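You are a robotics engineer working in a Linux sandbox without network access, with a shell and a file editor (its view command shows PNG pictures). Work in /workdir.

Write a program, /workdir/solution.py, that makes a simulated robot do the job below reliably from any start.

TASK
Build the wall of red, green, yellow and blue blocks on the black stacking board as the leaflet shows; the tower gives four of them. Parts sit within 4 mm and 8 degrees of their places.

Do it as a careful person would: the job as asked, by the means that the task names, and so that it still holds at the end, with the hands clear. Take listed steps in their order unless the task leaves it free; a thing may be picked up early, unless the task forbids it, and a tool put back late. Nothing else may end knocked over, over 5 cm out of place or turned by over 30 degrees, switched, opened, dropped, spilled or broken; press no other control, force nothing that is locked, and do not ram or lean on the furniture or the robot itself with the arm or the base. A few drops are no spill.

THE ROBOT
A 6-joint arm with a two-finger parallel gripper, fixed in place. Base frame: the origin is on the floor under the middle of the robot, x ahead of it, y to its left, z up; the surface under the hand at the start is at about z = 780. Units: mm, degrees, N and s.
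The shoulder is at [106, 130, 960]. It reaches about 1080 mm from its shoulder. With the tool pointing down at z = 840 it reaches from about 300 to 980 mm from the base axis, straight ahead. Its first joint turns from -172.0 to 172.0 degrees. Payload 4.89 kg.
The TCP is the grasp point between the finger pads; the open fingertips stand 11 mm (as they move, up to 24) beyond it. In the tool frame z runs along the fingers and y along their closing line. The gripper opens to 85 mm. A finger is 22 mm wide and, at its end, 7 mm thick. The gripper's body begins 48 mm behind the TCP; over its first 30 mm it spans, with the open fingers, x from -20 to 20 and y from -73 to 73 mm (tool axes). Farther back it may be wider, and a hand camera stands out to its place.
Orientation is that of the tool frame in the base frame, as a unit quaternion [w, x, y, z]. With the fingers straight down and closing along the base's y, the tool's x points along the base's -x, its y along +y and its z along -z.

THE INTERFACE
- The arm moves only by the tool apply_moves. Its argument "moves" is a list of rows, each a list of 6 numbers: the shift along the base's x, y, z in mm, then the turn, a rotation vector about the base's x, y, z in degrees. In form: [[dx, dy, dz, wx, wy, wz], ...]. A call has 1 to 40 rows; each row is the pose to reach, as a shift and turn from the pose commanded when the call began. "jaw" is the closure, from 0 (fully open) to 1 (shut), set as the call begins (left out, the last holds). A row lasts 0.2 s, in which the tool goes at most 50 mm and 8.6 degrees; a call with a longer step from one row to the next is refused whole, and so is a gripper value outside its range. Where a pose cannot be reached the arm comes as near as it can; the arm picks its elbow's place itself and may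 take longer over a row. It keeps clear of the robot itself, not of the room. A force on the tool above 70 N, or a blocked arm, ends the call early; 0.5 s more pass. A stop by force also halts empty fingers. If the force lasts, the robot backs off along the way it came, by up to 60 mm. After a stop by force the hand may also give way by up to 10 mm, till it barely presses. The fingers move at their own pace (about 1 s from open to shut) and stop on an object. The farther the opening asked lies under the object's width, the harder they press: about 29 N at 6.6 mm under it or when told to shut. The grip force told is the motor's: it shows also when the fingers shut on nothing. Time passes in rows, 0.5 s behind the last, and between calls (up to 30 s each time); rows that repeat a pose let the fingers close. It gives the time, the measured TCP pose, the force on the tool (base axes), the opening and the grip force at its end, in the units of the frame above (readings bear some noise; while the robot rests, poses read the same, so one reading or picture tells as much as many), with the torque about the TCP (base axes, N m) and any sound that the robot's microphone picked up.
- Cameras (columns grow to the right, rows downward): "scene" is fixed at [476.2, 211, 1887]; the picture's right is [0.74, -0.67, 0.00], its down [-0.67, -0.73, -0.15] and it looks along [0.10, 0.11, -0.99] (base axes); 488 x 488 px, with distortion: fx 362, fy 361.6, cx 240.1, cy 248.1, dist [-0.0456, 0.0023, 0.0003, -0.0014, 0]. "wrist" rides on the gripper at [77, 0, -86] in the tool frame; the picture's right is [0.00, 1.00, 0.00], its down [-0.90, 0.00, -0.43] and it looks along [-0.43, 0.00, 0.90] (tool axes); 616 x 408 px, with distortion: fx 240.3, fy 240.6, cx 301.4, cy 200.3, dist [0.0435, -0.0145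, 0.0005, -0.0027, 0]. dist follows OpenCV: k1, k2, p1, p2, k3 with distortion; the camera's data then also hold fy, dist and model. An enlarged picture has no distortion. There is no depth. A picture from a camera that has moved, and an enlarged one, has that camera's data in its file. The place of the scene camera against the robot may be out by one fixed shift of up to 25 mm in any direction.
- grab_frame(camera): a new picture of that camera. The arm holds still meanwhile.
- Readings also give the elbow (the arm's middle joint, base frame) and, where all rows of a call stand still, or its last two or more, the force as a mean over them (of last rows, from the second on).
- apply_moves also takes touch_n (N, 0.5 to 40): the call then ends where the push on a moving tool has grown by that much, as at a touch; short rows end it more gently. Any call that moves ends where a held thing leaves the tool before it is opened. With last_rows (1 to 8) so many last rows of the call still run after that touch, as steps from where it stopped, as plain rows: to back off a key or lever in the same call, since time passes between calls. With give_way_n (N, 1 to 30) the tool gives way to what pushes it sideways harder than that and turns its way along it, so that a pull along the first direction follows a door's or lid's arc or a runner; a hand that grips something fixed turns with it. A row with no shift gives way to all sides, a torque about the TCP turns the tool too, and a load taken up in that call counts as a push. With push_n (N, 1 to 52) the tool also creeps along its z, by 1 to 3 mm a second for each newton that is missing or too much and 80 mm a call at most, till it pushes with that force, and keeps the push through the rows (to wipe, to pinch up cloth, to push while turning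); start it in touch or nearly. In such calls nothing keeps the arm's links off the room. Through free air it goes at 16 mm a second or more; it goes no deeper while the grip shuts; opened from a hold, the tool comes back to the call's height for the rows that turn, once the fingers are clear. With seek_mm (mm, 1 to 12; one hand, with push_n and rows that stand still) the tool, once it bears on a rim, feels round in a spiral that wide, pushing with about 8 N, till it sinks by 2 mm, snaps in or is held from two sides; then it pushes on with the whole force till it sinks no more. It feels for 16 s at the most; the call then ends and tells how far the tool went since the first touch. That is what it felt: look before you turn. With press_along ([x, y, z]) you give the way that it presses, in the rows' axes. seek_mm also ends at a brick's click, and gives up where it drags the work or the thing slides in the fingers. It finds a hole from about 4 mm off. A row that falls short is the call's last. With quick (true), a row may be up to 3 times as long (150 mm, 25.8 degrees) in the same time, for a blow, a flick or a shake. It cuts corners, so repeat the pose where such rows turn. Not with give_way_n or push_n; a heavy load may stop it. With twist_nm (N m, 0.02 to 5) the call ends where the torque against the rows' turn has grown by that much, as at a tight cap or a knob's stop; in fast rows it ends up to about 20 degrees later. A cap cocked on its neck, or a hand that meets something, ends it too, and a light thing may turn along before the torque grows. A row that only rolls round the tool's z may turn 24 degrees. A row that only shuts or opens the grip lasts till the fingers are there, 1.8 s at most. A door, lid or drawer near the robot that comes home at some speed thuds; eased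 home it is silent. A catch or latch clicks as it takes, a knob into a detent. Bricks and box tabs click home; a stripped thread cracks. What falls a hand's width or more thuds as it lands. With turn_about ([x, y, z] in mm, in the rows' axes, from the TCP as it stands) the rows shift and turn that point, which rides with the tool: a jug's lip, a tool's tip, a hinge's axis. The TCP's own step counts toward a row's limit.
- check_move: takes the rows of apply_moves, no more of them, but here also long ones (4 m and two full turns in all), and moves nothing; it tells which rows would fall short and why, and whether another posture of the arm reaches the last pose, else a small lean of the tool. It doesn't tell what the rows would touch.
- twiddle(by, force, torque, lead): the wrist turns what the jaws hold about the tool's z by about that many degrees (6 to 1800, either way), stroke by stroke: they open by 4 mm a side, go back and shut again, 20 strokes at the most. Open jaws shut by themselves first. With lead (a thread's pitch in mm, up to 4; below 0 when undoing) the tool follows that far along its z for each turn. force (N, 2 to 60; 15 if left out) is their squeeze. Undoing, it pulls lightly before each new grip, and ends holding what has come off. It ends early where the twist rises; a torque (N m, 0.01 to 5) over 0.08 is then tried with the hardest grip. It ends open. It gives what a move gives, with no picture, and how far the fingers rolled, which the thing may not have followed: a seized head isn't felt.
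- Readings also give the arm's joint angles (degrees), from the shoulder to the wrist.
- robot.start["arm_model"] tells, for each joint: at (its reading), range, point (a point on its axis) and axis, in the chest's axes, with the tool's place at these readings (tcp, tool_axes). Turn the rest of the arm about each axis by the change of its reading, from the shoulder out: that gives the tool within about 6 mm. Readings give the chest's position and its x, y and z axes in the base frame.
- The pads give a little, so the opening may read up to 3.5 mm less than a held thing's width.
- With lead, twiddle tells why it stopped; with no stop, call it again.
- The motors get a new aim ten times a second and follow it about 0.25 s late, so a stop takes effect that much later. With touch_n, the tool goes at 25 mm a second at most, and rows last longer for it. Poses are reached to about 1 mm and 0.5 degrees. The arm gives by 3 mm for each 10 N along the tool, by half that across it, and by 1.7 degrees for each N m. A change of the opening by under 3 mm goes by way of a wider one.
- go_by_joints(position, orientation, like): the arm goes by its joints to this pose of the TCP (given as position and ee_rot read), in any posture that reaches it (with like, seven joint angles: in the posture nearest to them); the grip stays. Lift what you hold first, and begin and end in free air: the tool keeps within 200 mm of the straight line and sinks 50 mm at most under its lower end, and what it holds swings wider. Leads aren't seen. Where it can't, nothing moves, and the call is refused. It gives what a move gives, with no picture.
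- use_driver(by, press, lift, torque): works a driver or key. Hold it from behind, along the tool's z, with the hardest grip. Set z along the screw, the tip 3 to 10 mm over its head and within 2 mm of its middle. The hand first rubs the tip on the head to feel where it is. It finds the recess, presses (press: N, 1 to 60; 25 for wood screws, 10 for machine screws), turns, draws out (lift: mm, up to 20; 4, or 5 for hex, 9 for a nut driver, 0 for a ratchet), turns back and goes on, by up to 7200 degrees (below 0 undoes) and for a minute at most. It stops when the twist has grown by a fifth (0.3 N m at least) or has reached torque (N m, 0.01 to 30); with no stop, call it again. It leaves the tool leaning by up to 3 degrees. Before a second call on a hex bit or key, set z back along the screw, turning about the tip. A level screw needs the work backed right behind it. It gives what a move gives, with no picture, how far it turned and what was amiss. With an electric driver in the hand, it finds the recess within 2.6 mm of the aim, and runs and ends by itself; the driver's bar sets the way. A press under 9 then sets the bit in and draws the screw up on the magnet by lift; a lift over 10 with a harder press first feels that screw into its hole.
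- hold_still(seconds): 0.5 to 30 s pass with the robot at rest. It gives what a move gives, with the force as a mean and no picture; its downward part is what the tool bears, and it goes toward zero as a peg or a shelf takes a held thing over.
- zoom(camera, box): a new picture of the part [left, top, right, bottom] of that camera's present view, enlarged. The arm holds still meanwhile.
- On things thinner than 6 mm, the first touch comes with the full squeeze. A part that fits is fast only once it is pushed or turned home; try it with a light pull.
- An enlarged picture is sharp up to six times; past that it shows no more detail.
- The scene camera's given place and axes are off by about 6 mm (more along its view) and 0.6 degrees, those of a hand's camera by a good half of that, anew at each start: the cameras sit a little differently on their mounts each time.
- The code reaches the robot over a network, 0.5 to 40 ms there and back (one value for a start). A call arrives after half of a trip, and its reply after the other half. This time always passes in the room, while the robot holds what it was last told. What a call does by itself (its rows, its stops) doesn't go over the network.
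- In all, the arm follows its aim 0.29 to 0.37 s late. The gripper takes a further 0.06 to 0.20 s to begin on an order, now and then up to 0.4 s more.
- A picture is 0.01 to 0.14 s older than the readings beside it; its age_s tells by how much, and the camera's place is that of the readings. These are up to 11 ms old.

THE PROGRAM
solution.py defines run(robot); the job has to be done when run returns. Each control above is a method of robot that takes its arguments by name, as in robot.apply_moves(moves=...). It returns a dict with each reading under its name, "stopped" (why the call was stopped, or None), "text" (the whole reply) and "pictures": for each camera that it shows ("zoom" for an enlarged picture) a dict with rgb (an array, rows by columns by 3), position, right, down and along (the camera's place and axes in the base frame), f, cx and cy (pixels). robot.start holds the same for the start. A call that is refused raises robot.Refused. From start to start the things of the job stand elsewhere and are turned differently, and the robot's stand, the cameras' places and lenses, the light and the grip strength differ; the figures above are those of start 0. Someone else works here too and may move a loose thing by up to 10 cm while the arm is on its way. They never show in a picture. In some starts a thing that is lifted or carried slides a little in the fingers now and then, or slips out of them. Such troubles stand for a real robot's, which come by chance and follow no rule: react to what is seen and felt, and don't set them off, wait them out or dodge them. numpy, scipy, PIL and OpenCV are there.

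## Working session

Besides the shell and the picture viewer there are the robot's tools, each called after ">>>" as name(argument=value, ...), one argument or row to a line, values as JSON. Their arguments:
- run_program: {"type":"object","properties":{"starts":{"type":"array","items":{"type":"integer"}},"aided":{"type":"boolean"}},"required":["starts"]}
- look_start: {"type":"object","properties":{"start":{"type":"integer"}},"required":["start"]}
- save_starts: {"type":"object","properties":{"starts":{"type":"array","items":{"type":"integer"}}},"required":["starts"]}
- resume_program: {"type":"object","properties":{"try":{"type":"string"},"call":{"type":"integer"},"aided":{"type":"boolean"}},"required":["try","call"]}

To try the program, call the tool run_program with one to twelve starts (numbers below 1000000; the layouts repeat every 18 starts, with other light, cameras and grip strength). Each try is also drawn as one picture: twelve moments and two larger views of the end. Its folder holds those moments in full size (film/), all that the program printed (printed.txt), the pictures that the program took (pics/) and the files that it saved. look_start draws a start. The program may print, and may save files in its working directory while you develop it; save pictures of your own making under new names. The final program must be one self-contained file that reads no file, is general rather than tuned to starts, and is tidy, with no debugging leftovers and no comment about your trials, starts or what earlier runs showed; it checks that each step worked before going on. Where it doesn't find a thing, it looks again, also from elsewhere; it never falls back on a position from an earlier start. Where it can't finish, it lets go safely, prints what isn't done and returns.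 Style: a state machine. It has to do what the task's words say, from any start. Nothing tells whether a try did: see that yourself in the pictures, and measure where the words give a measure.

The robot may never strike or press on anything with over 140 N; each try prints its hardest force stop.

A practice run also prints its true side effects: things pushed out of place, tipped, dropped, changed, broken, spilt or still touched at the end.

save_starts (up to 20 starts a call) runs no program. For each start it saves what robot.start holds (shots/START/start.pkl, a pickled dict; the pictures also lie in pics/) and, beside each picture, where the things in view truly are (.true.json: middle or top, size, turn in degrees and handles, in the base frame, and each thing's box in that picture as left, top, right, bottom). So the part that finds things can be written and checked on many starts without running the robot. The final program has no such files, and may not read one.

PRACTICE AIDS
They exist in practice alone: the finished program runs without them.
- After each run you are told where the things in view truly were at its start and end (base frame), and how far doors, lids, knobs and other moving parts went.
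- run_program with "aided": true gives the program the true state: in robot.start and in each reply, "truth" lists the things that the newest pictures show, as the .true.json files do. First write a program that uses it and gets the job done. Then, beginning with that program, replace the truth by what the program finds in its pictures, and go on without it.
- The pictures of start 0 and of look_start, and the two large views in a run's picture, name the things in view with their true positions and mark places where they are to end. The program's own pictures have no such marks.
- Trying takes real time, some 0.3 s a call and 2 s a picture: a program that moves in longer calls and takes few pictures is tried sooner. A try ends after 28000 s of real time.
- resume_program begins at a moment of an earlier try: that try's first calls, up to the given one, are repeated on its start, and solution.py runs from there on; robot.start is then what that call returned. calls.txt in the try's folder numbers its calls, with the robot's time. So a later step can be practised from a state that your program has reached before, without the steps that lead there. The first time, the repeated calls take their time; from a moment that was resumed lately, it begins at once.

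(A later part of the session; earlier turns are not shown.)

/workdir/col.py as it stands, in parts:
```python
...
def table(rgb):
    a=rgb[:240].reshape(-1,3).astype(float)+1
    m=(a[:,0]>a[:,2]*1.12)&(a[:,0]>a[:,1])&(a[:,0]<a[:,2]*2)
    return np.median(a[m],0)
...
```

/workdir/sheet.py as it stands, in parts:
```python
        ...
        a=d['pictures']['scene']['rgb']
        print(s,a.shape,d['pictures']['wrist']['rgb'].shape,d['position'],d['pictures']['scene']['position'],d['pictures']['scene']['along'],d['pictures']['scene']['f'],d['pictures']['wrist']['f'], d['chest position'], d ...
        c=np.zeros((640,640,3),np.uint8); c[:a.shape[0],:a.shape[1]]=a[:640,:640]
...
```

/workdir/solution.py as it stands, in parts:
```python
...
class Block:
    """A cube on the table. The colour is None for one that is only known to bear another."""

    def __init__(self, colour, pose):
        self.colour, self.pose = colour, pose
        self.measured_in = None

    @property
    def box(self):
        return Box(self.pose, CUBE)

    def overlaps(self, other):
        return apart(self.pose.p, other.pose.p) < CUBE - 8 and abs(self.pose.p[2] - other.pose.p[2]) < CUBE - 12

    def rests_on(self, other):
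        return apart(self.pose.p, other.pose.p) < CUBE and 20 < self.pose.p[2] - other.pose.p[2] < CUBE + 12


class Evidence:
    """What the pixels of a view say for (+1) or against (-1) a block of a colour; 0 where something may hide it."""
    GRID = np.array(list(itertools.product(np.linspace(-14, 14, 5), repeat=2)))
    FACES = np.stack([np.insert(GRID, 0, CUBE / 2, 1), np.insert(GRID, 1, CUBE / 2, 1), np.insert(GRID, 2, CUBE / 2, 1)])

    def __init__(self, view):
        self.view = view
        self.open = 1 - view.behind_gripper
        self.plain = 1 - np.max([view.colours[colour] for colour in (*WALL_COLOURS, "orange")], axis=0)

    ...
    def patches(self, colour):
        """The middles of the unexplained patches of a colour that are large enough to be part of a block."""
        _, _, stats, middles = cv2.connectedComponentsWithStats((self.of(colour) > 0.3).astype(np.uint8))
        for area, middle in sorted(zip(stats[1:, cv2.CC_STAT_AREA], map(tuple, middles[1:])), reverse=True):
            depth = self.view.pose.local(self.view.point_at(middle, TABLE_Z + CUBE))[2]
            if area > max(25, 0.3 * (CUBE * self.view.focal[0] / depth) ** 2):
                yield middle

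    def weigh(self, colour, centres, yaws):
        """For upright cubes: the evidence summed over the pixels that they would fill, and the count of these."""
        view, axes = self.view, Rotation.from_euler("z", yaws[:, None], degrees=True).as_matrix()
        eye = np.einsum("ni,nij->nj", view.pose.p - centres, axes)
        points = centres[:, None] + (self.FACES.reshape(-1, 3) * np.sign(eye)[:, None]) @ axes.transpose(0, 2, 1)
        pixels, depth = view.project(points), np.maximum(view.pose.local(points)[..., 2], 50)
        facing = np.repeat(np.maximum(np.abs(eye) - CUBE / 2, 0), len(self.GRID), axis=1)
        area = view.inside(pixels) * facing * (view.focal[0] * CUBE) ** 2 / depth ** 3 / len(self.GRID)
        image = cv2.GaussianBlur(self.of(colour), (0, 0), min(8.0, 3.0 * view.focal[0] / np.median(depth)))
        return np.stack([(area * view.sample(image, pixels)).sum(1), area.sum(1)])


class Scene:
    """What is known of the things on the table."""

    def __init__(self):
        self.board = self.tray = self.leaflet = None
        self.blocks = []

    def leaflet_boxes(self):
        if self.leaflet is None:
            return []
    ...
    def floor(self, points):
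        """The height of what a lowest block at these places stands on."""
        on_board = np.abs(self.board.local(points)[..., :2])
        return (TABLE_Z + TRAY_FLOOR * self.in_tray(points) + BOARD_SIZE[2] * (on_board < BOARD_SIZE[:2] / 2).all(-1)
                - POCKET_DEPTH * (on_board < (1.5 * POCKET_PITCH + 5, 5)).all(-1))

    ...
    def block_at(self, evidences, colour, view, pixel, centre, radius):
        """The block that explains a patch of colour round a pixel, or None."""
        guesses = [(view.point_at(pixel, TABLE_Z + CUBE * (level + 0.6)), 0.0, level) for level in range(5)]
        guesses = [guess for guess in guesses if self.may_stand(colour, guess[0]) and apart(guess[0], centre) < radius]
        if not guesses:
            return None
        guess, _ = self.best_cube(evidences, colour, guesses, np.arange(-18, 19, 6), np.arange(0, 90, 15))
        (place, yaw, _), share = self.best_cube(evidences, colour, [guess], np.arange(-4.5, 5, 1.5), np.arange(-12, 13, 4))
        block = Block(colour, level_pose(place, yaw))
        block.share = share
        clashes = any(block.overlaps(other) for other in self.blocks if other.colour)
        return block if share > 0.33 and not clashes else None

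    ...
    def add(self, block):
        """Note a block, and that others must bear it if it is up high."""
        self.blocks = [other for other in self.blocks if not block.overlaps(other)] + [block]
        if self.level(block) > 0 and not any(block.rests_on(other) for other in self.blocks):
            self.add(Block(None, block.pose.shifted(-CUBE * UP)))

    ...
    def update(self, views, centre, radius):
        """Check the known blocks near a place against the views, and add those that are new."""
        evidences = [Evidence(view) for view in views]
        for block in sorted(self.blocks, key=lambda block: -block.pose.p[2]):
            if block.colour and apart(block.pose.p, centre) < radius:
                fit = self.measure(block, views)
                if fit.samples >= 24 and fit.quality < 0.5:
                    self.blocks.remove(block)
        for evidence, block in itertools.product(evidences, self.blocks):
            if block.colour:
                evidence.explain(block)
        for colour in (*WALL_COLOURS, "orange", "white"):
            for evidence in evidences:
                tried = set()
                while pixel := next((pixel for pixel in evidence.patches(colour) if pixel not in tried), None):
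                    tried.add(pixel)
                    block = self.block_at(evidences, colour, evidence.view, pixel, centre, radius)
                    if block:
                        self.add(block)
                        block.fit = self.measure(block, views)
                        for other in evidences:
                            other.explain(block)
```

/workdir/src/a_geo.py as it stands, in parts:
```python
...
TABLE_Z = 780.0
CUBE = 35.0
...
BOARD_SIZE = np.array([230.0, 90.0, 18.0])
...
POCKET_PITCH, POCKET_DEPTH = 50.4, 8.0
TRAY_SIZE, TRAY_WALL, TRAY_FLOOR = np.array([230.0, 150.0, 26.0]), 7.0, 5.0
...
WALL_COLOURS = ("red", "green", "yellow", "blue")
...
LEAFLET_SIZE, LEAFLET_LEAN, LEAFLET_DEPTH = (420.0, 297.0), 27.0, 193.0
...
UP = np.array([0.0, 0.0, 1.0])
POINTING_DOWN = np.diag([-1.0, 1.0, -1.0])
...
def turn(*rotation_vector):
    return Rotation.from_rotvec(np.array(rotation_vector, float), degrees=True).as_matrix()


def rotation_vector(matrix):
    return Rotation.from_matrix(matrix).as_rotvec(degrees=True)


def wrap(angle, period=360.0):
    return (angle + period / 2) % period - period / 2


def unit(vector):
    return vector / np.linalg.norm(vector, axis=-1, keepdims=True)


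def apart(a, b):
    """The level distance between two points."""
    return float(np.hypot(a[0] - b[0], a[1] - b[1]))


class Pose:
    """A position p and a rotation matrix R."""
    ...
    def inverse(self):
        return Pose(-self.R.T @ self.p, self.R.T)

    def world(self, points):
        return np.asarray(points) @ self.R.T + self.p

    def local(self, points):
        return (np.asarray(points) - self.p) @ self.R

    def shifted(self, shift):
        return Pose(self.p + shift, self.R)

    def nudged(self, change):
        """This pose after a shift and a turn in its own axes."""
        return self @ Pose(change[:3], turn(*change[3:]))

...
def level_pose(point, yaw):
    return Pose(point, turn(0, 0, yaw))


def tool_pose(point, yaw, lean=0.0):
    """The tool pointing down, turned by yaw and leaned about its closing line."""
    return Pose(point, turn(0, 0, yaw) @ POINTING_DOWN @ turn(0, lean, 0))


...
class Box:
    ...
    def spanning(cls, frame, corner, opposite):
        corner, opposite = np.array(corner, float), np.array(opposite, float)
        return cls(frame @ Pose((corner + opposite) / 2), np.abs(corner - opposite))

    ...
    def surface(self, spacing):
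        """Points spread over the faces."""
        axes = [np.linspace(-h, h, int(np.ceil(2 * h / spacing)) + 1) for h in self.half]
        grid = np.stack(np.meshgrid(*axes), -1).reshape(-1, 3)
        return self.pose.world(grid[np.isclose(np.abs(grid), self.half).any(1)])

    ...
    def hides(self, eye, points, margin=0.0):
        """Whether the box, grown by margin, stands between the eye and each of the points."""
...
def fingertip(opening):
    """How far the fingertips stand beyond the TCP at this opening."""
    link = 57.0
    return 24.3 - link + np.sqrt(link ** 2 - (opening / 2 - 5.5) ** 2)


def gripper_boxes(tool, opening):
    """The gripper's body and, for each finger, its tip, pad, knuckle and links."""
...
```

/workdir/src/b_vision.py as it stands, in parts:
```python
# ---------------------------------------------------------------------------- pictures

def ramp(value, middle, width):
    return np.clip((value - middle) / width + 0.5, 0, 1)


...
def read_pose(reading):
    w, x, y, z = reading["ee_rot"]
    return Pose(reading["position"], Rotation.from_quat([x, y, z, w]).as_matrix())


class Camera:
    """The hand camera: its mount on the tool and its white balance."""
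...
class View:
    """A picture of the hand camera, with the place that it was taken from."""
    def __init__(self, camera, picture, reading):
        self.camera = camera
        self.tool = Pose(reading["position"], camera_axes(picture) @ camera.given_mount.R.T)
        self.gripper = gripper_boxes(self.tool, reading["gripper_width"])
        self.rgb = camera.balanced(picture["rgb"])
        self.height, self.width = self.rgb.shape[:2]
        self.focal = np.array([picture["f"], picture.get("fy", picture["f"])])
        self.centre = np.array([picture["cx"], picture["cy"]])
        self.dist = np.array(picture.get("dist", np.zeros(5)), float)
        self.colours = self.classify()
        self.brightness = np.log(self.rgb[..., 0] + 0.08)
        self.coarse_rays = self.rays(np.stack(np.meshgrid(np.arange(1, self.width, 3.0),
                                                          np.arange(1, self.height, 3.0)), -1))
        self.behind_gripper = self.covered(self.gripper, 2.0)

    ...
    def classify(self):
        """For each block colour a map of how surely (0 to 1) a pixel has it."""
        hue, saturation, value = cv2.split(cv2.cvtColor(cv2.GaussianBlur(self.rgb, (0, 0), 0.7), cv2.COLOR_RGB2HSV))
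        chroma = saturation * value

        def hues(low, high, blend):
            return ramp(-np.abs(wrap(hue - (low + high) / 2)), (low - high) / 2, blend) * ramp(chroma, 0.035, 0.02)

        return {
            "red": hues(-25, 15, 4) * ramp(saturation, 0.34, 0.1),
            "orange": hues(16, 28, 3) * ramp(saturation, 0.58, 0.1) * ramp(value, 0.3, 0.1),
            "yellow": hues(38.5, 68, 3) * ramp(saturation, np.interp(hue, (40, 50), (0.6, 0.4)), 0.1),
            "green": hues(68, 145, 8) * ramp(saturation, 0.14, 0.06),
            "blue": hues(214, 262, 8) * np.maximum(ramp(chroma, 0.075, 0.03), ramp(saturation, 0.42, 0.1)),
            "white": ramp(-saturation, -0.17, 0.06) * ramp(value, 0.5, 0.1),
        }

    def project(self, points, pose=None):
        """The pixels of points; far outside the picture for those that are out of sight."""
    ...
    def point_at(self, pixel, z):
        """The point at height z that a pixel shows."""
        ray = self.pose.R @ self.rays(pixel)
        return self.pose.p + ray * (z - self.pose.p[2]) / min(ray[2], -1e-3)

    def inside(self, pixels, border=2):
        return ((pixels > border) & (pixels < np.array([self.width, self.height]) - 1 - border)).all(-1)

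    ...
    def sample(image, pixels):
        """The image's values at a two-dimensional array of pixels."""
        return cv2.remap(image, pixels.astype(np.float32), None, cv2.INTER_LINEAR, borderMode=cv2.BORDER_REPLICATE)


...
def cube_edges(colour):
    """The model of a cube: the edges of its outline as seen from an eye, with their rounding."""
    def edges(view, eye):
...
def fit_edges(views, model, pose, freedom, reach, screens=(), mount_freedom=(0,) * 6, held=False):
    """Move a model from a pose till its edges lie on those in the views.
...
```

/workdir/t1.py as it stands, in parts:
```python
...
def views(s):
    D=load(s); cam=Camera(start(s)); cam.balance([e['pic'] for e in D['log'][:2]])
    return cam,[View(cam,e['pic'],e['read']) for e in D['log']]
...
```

View /workdir/runs/005_start10/film.png

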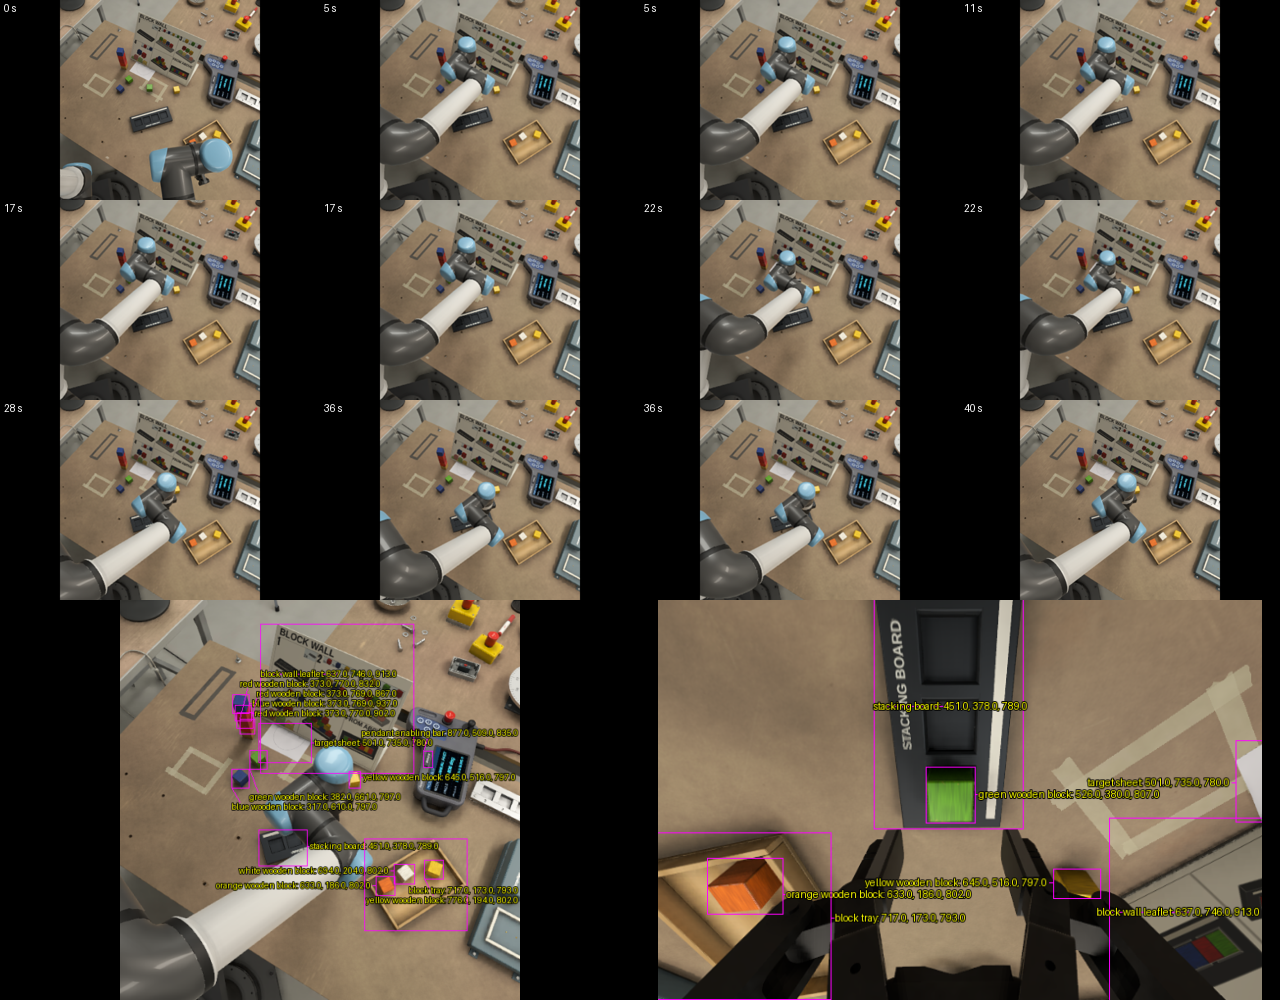

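```bash
cd /workdir && python3 - <<'E'
p='src/b_vision.py'; s=open(p).read()
s=s.replace('np.interp(hue, (40, 50), (0.6, 0.4))','np.interp(hue, (39, 46), (0.6, 0.42))')
s=s.replace('"white": ramp(-saturation, -0.17, 0.06) * ramp(value, 0.5, 0.1)','"white": ramp(-saturation, -0.25, 0.06) * ramp(value, 0.35, 0.1)')
s=s.replace('''        self.height, self.width = self.rgb.shape[:2]
''','''        self.burnt_out = picture["rgb"][..., :2].min(-1) > 248
        self.height, self.width = self.rgb.shape[:2]
''')
open(p,'w').write(s)
E
cat > src/c_scene.py <<'E'
# ---------------------------------------------------------------------------- finding blocks

class Block:
    """A cube on the table. The colour is None for one that is only known to bear another."""

    def __init__(self, colour, pose):
        self.colour, self.pose = colour, pose
        self.measured_in, self.measured_from = None, np.inf

    @property
    def box(self):
        return Box(self.pose, CUBE)

    def overlaps(self, other):
        return apart(self.pose.p, other.pose.p) < CUBE - 8 and abs(self.pose.p[2] - other.pose.p[2]) < CUBE - 12

    def rests_on(self, other):
        return apart(self.pose.p, other.pose.p) < CUBE and 20 < self.pose.p[2] - other.pose.p[2] < CUBE + 12


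class Evidence:
    """What the pixels of a view say for (+1) or against (-1) a block of a colour; 0 where something may hide it."""
    GRID = np.array(list(itertools.product(np.linspace(-14, 14, 5), repeat=2)))
    FACES = np.vstack([np.insert(GRID, 0, CUBE / 2, 1), np.insert(GRID, 1, CUBE / 2, 1), np.insert(GRID, 2, CUBE / 2, 1)])

    def __init__(self, view):
        self.view = view
        self.open = 1 - view.behind_gripper
        self.blockless = ~view.burnt_out * (1 - np.max([view.colours[c] for c in (*WALL_COLOURS, "orange")], axis=0))

    def explain(self, block):
        """Set aside the pixels that a known block fills."""
        pixels = self.view.project(Box(block.pose, CUBE + 4).corners())
        if self.view.inside(pixels, -150).all():
            cv2.fillConvexPoly(self.open, cv2.convexHull(np.rint(pixels).astype(np.int32)), 0)

    def of(self, colour):
        has = self.view.colours[colour]
        return self.open * (has - np.minimum(self.blockless, 1 - has))

    def patches(self, colour):
        """The middles of the unexplained patches of a colour that are large enough to be part of a block."""
        _, _, stats, middles = cv2.connectedComponentsWithStats((self.of(colour) > 0.3).astype(np.uint8))
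        for area, middle in sorted(zip(stats[1:, cv2.CC_STAT_AREA], map(tuple, middles[1:])), reverse=True):
            depth = self.view.pose.local(self.view.point_at(middle, TABLE_Z + CUBE))[2]
            if area > max(25, 0.3 * (CUBE * self.view.focal[0] / depth) ** 2):
                yield middle

    def weigh(self, colour, centres, yaws):
        """For upright cubes: the evidence summed over the pixels that they would fill, and the count of these."""
        view, axes = self.view, Rotation.from_euler("z", np.reshape(yaws, (-1, 1)), degrees=True).as_matrix()
        if not view.inside(view.project(centres), -40).any():
            return np.zeros((2, len(centres)))
        eye = np.einsum("ni,nij->nj", view.pose.p - centres, axes)
        points = centres[:, None] + (self.FACES * np.sign(eye)[:, None]) @ axes.transpose(0, 2, 1)
        pixels, depth = view.project(points), np.maximum(view.pose.local(points)[..., 2], 50)
        facing = np.repeat(np.maximum(np.abs(eye) - CUBE / 2, 0), len(self.GRID), axis=1)
        area = facing * (view.focal[0] * CUBE) ** 2 / depth ** 3 / len(self.GRID)
        area *= view.inside(pixels) * (1 - view.sample(view.behind_gripper, pixels))
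        image = cv2.GaussianBlur(self.of(colour), (0, 0), 2.5 * view.focal[0] / np.median(depth))
        return np.stack([(area * view.sample(image, pixels)).sum(1), area.sum(1)])


def support(evidences, colour, pose):
    """How far (-1 to 1) the views speak for a block of this colour at this pose."""
    gain, area = sum(evidence.weigh(colour, pose.p[None], pose.yaw) for evidence in evidences)[:, 0]
    return gain / (area + 50)


class Scene:
    """What is known of the things on the table."""
    CLOSE = 300.0

    def __init__(self):
        self.board = self.tray = self.leaflet = None
        self.blocks = []

    def leaflet_boxes(self):
        if self.leaflet is None:
            return []
        face, (width, height) = self.leaflet @ Pose((0, 0, 0), turn(-LEAFLET_LEAN, 0, 0)), LEAFLET_SIZE
        return [Box.spanning(face, (-width / 2 - 8, -8, -8), (width / 2 + 8, LEAFLET_DEPTH, height + 8))]

    def tray_boxes(self):
        if self.tray is None:
            return []
        x, y, z = TRAY_SIZE / (2, 2, 1)
        return [Box.spanning(self.tray, corner * np.array([side, side, 1]), (side * x, side * y, z))
                for corner in ((x - TRAY_WALL, -y, 0), (-x, y - TRAY_WALL, 0)) for side in (-1, 1)]

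    def obstacles(self, *without):
        board = [Box(self.board.shifted(-BOARD_SIZE[2] / 2 * UP), BOARD_SIZE)] if self.board else []
        return board + self.tray_boxes() + self.leaflet_boxes() + [b.box for b in self.blocks if b not in without]

    def in_tray(self, points):
        if self.tray is None:
            return np.zeros(np.shape(points)[:-1], bool)
        return (np.abs(self.tray.local(points)[..., :2]) < TRAY_SIZE[:2] / 2).all(-1)

    def on_board(self, points):
        return (np.abs(self.board.local(points)[..., :2]) < BOARD_SIZE[:2] / 2).all(-1)

    def floor(self, points):
        """The height of what a lowest block at these places stands on."""
        in_line = (np.abs(self.board.local(points)[..., :2]) < (1.5 * POCKET_PITCH + 5, 5)).all(-1)
        return TABLE_Z + TRAY_FLOOR * self.in_tray(points) + BOARD_SIZE[2] * self.on_board(points) - POCKET_DEPTH * in_line

    def level(self, block):
        return int(round((block.pose.p[2] - CUBE / 2 - self.floor(block.pose.p)) / CUBE))

    def uncovered(self, block):
        return not any(other.rests_on(block) for other in self.blocks)

    def slot_pose(self, slot):
        return self.board @ Pose((slot.x, 0, CUBE * (slot.row + 0.5) - POCKET_DEPTH))

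    def may_stand(self, colour, place, level):
        if colour not in WALL_COLOURS:
            return level == 0 and self.in_tray(place)
        foot = np.array([place[0], place[1], TABLE_Z + 1])
        return (apart(place, (0, 0)) < 1080 and apart(place, self.board.p) < 700
                and all(box.distance(point) > 0 for box in self.leaflet_boxes() for point in (place, foot)))

    def best_cube(self, evidences, colour, guesses, offsets, turns):
        """The cube that explains most near one of the guesses; both are given as place, yaw and level."""
        tries = np.array([(place[0] + dx, place[1] + dy, 0, yaw + dyaw, level) for place, yaw, level in guesses
                          for dx, dy, dyaw in itertools.product(offsets, offsets, turns)], float)
        centres, yaws, levels = tries[:, :3], tries[:, 3], tries[:, 4]
        centres[:, 2] = self.floor(centres) + CUBE * (levels + 0.5)
        gain, _ = sum(evidence.weigh(colour, centres, yaws) for evidence in evidences)
        borne = levels == 0
        for block in self.blocks:
            borne |= np.linalg.norm(centres - CUBE * UP - block.pose.p, axis=1) < 30
        best = (gain * np.where(borne, 1.0, 0.93)).argmax()
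        return centres[best], yaws[best], levels[best]

    def block_at(self, evidences, colour, view, pixel, centre, radius):
        """The block that explains a patch of colour round a pixel, or None."""
        guesses = [(view.point_at(pixel, TABLE_Z + CUBE * (level + 0.6)), 0.0, level) for level in range(5)]
        guesses = [(place, yaw, level) for place, yaw, level in guesses if self.may_stand(colour, place, level)]
        if not any(apart(place, centre) < radius for place, _, _ in guesses):
            return None
        guess = self.best_cube(evidences, colour, guesses, np.arange(-18, 19, 6), np.arange(0, 90, 18))
        place, yaw, level = self.best_cube(evidences, colour, [guess], np.arange(-4.5, 5, 1.5), np.arange(-12, 13, 4))
        block = Block(colour, level_pose(place, yaw))
        floats = level > 1 and not self.on_board(place) and max(
            support(evidences, other, block.pose.shifted(-CUBE * UP)) for other in WALL_COLOURS) < -0.2
        clashes = any(block.overlaps(other) for other in self.blocks if other.colour)
        return block if support(evidences, colour, block.pose) > 0.3 and not floats and not clashes else None

    def add(self, block):
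        """Note a block, and that others must bear it if it is up high."""
        self.blocks = [other for other in self.blocks if not block.overlaps(other)] + [block]
        if self.level(block) > 0 and not any(block.rests_on(other) for other in self.blocks):
            self.add(Block(None, block.pose.shifted(-CUBE * UP)))

    def forget(self, block):
        """Drop a block that isn't there, with those that were only thought to bear it."""
        self.blocks.remove(block)
        for other in [other for other in self.blocks if not other.colour and block.rests_on(other)]:
            self.forget(other)

    def measure(self, block, views):
        """Refine a block's pose by its edges. Returns False if a close view shows that it isn't so."""
        fit = fit_edges(views, cube_edges(block.colour), block.pose, (6, 6, 0, 0, 0, 10), 6, self.obstacles(block))
        distance = min(np.linalg.norm(view.pose.p - block.pose.p) for view in views)
        if fit.quality > 0.65 and fit.samples >= 30:
            if distance < max(self.CLOSE, block.measured_from) or apart(fit.pose.p, block.pose.p) > 4:
                block.pose, block.measured_in, block.measured_from = fit.pose, views[-1], distance
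        return fit.quality > 0.5 or fit.samples < 36 or distance > self.CLOSE

    def update(self, views, centre, radius):
        """Check the known blocks near a place against the views, and add those that are new."""
        evidences = [Evidence(view) for view in views]
        for block in sorted(self.blocks, key=lambda block: -block.pose.p[2]):
            if block.colour and apart(block.pose.p, centre) < radius:
                if support(evidences, block.colour, block.pose) < -0.4 or not self.measure(block, views):
                    self.forget(block)
        for evidence, block in itertools.product(evidences, self.blocks):
            if block.colour:
                evidence.explain(block)
        for colour, evidence in itertools.product(("blue", "red", "green", "yellow", "orange", "white"), evidences):
            tried = set()
            while pixel := next((pixel for pixel in evidence.patches(colour) if pixel not in tried), None):
                tried.add(pixel)
                if block := self.block_at(evidences, colour, evidence.view, pixel, centre, radius):
                    self.add(block)
                    self.measure(block, views)
                    for other in evidences:
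                        other.explain(block)
E
cat > src/d_arm.py <<'E'
# ---------------------------------------------------------------------------- the arm

class Interrupted(Exception):
    """A move in free air was stopped or fell short."""


class Arm:
    """The robot's controls in terms of poses, and what the arm can reach."""
    ROW_MM, ROW_DEGREES = 32.0, 5.5

    def __init__(self, robot):
        self.robot, self.reading = robot, robot.start
        self.aim = self.pose
        self.camera = Camera(robot.start)
        model = robot.start["arm_model"]
        points, axes, tcp = np.array(model["point"]), np.array(model["axis"]), np.array(model["tcp"])
        self.shoulder = robot.start["chest position"] + points[0]
        self.side_offset = (tcp - points[0]) @ axes[1]
        self.length = sum(np.linalg.norm(np.cross(points[b] - points[a], axes[1])) for a, b in ((1, 3), (3, 4)))
        self.wrist_length = abs((tcp - points[5]) @ axes[5])
        self.hand_length = abs((tcp - points[5]) @ axes[6])

    @property
    def pose(self):
        return read_pose(self.reading)

    @property
    def opening(self):
        return self.reading["gripper_width"]

    @property
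    def force(self):
        return np.array(self.reading["contact_force"])

    def azimuth(self, point):
        return float(np.degrees(np.arctan2(point[1] - self.shoulder[1], point[0] - self.shoulder[0])))

    def around(self, azimuth, radius, z):
        return np.array([*(self.shoulder + turn(0, 0, azimuth) @ (radius, 0, 0))[:2], z])

    def posture(self, tool):
        """For a pose of the tool: how far the arm is stretched (1 is straight), the first joint and the last."""
        wrist = tool.world((0, 0, -self.hand_length))
        swing = self.azimuth(wrist) - np.degrees(np.arcsin(self.side_offset / apart(wrist, self.shoulder)))
        plane = turn(0, 0, swing)
        forearm_end = wrist - self.wrist_length * unit(np.cross(tool.R[:, 2], plane[:, 1]))
        ahead, _, high = (forearm_end - self.shoulder) @ plane
        return np.hypot(ahead, high) / self.length, swing, wrap(swing - Pose(tool.p, tool.R @ POINTING_DOWN).yaw)

    def reaches(self, tool):
        stretch, _, roll = self.posture(tool)
        return stretch < 0.99 and abs(roll) < 160

    def within_reach(self, tool):
        """The pose, pulled in towards the robot as far as is needed."""
        while self.posture(tool)[0] > 0.98:
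            tool = tool.shifted(turn(0, 0, self.azimuth(tool.p)) @ (-4, 0, 0))
        return tool

    def line(self, start, goal):
        """Rows' poses from start to goal that begin and end gently and turn the last joint the way that it can go."""
        headings = [swing - roll for _, swing, roll in map(self.posture, (start, goal))]
        first, last = turn(0, 0, -headings[0]) @ start.R, turn(0, 0, -headings[1]) @ goal.R
        tilt = rotation_vector(last @ first.T)
        rows = max(np.linalg.norm(goal.p - start.p) / self.ROW_MM,
                   (abs(headings[1] - headings[0]) + np.linalg.norm(tilt)) / self.ROW_DEGREES)
        shares = np.linspace(0, 1, int(rows) + 3)[1:]
        return [Pose(start.p + t * (goal.p - start.p), turn(0, 0, np.interp(t, (0, 1), headings)) @ turn(*t * tilt) @ first)
                for t in shares ** 2 * (3 - 2 * shares)]

    def follow(self, poses, **options):
        """One call with these poses as its rows; returns whether it ran to its end."""
        rows = [[*(pose.p - self.aim.p), *rotation_vector(pose.R @ self.aim.R.T)] for pose in poses]
        self.reading = self.robot.apply_moves(moves=np.round(rows, 3).tolist(), **options)
        miss = poses[-1].inverse() @ self.pose
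        arrived = not self.reading["stopped"] and np.linalg.norm(miss.p) < 8
        self.aim = poses[-1].nudged(0.3 * np.array([*miss.p, *rotation_vector(miss.R)])) if arrived else self.pose
        return arrived

    def move(self, *goals):
        """Go through free air by way of these poses."""
        poses = [pose for start, goal in zip((self.aim, *goals), goals) for pose in self.line(start, goal)]
        poses.append(goals[-1])
        while poses:
            count = next((i for i, pose in enumerate(poses[:40])
                          if np.linalg.norm(rotation_vector(pose.R @ self.aim.R.T)) > 160), 40)
            if not self.follow(poses[:count]):
                raise Interrupted(self.reading["stopped"] or "the arm fell short")
            poses = poses[count:]

    def feel(self, goal, step, force):
        """Go slowly to a pose; returns whether something was touched on the way."""
        shares = np.linspace(0, 1, int(np.linalg.norm(goal.p - self.aim.p) / step) + 2)[1:]
        poses = [Pose(self.aim.p + t * (goal.p - self.aim.p), goal.R) for t in shares]
        return not self.follow(poses + [goal], touch_n=force)

    def set_opening(self, opening):
        self.follow([self.aim], jaw=float(np.interp(opening, (0, 34.4, 51.3, 64.4, 85), (1, 0.6, 0.4, 0.25, 0))))

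    def picture(self):
        return self.robot.grab_frame(camera="wrist")["pictures"]["wrist"]

    def look(self):
        return View(self.camera, self.picture(), self.reading)


# ---------------------------------------------------------------------------- planning

Grip = namedtuple("Grip", "tool hover cost")


class Planner:
    """Chooses grips, viewpoints and routes that keep the hand clear of the known things."""
    OPENING = 52.0
    GATE, HOVER = 36.0, 90.0
    TRAVEL_Z = TABLE_Z + 115

    def __init__(self, arm, scene):
        self.arm, self.scene = arm, scene
        origin, lens = Pose((0, 0, 0)), arm.camera.given_mount.p
        rear = [Box.spanning(origin, (30, -28, lens[2] - 35), (lens[0] + 24, 28, lens[2] + 12)),
                Box.spanning(origin, (-45, -45, -arm.hand_length - 50), (45, 45, -130))]
        self.hands = {opening: np.vstack([box.surface(7) for box in gripper_boxes(origin, opening)[1:]]
                                         + [box.surface(15) for box in gripper_boxes(origin, opening)[:1] + rear])
                      for opening in (CUBE, self.OPENING, 85.0)}

    def clearance(self, tools, obstacles, openings, held=None):
        """The least distance from the hand, and a block held at a pose in the tool, to the obstacles."""
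        shape = np.vstack([self.hands[opening] for opening in openings] + ([Box(held, CUBE).surface(7)] if held else []))
        least = 60.0
        for tool in tools:
            points = tool.world(shape)
            low, high = points.min(0) - least, points.max(0) + least
            least = min(least, points[:, 2].min() - TABLE_Z)
            for box in obstacles:
                corners = box.corners()
                if (corners.max(0) > low).all() and (corners.min(0) < high).all():
                    least = min(least, box.distance(points).min())
        return least

    def hover_over(self, tool):
        return self.arm.within_reach(tool.shifted(self.HOVER * UP))

    def grips(self, block):
        """The ways to grip a block, the best first: with room round the fingers, upright, deep and in sight."""
        obstacles, found = self.scene.obstacles(block), []
        top = block.pose.world([(x, y, CUBE / 2) for x in (-16, 0, 16) for y in (-16, 0, 16)])
        for yaw, lean, depth in itertools.product(block.pose.yaw + np.arange(0, 360, 90), (0, -10, 10, -20, 20, -30),
                                                  (23.5, 16.0, 11.5)):
            tool = tool_pose(block.pose.p + (CUBE - depth) / 2 * UP, yaw, lean)
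            overlap = (depth / 2 - 11 * np.sin(np.radians(abs(lean)))) / np.cos(np.radians(lean))
            tool = tool @ Pose((0, 0, overlap - fingertip(CUBE)))
            gate = tool.shifted(self.GATE * UP)
            if not self.arm.reaches(gate) or depth - 22 * np.sin(np.radians(abs(lean))) < 4:
                continue
            stretch, _, roll = self.arm.posture(gate)
            cost = 0.4 * abs(lean) + 0.04 * abs(roll) + 0.7 * (23.5 - depth) + 300 * max(0, stretch - 0.965)
            if found and cost > min(grip.cost for grip in found) + 25:
                continue
            hover = self.hover_over(tool)
            room = self.clearance((tool, tool.shifted(self.GATE / 2 * UP), gate, hover), obstacles, (CUBE, self.OPENING))
            eye = (hover @ self.arm.camera.mount).p
            hidden = np.any([box.hides(eye, top, 2.0) for box in obstacles], axis=0).mean()
            if room > 0.5:
                found.append(Grip(tool, hover, cost + 4 * max(0, 8 - room) + 30 * hidden))
        return sorted(found, key=lambda grip: grip.cost)

    def setting(self, place, held):
        """The tool's pose that brings a held block to a place with the jaws across it, or None if there is no room."""
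        found = []
        for half_turn in (0, 180):
            tool = place @ Pose((0, 0, 0), turn(0, 0, half_turn)) @ held.inverse()
            room = self.clearance((tool, self.hover_over(tool)), self.scene.obstacles(), (CUBE, self.OPENING))
            if self.arm.reaches(tool.shifted(self.GATE * UP)) and room > 0:
                turning = abs(self.arm.posture(tool)[2] - self.arm.posture(self.arm.aim)[2])
                found.append((turning, half_turn, tool))
        return min(found)[2] if found else None

    def raised_clear(self, tool):
        """A viewpoint, raised and pulled in till the arm can take it with room to spare."""
        while self.clearance([tool := self.arm.within_reach(tool)], self.scene.obstacles(), [self.OPENING]) < 25:
            tool = tool.shifted(10 * UP)
        return tool

    def route(self, goal, held=None):
        """Poses that lead to a goal: up, across at the lowest height that clears everything, and down."""
        start, obstacles = self.arm.aim, self.scene.obstacles()
        opening = min(self.hands, key=lambda opening: abs(opening - self.arm.opening))
        if apart(start.p, goal.p) < 15 and np.linalg.norm(rotation_vector(goal.R @ start.R.T)) < 10:
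            return [goal]
        for height in np.arange(self.TRAVEL_Z, TABLE_Z + 380, 15):
            up, over = (self.arm.within_reach(pose.shifted((height - pose.p[2]) * UP)) if pose.p[2] < height else pose
                        for pose in (start, goal))
            if self.clearance(self.arm.line(up, over), obstacles, [opening], held) > 16:
                break
        return [up] * (up is not start) + [over] * (over is not goal) + [goal]

    def free_spot(self):
        """The pose for a block on the table in front of the board, as far from other things as may be."""
        board = self.scene.board
        towards_robot = level_pose([*board.p[:2], TABLE_Z + CUBE / 2], self.arm.azimuth(board.p))
        spots = towards_robot.world([(x, y, 0) for x in range(-220, -59, 20) for y in range(-200, 201, 25)])
        room = np.min([box.distance(spots) for box in self.scene.obstacles()], axis=0)
        room[[apart(spot, self.arm.shoulder) < 380 for spot in spots]] = 0
        spot = spots[(np.minimum(room, 85) - 0.02 * np.linalg.norm(spots - board.p, axis=1)).argmax()]
        return level_pose(spot, self.arm.azimuth(spot))
E
```

```text
(no output)
```

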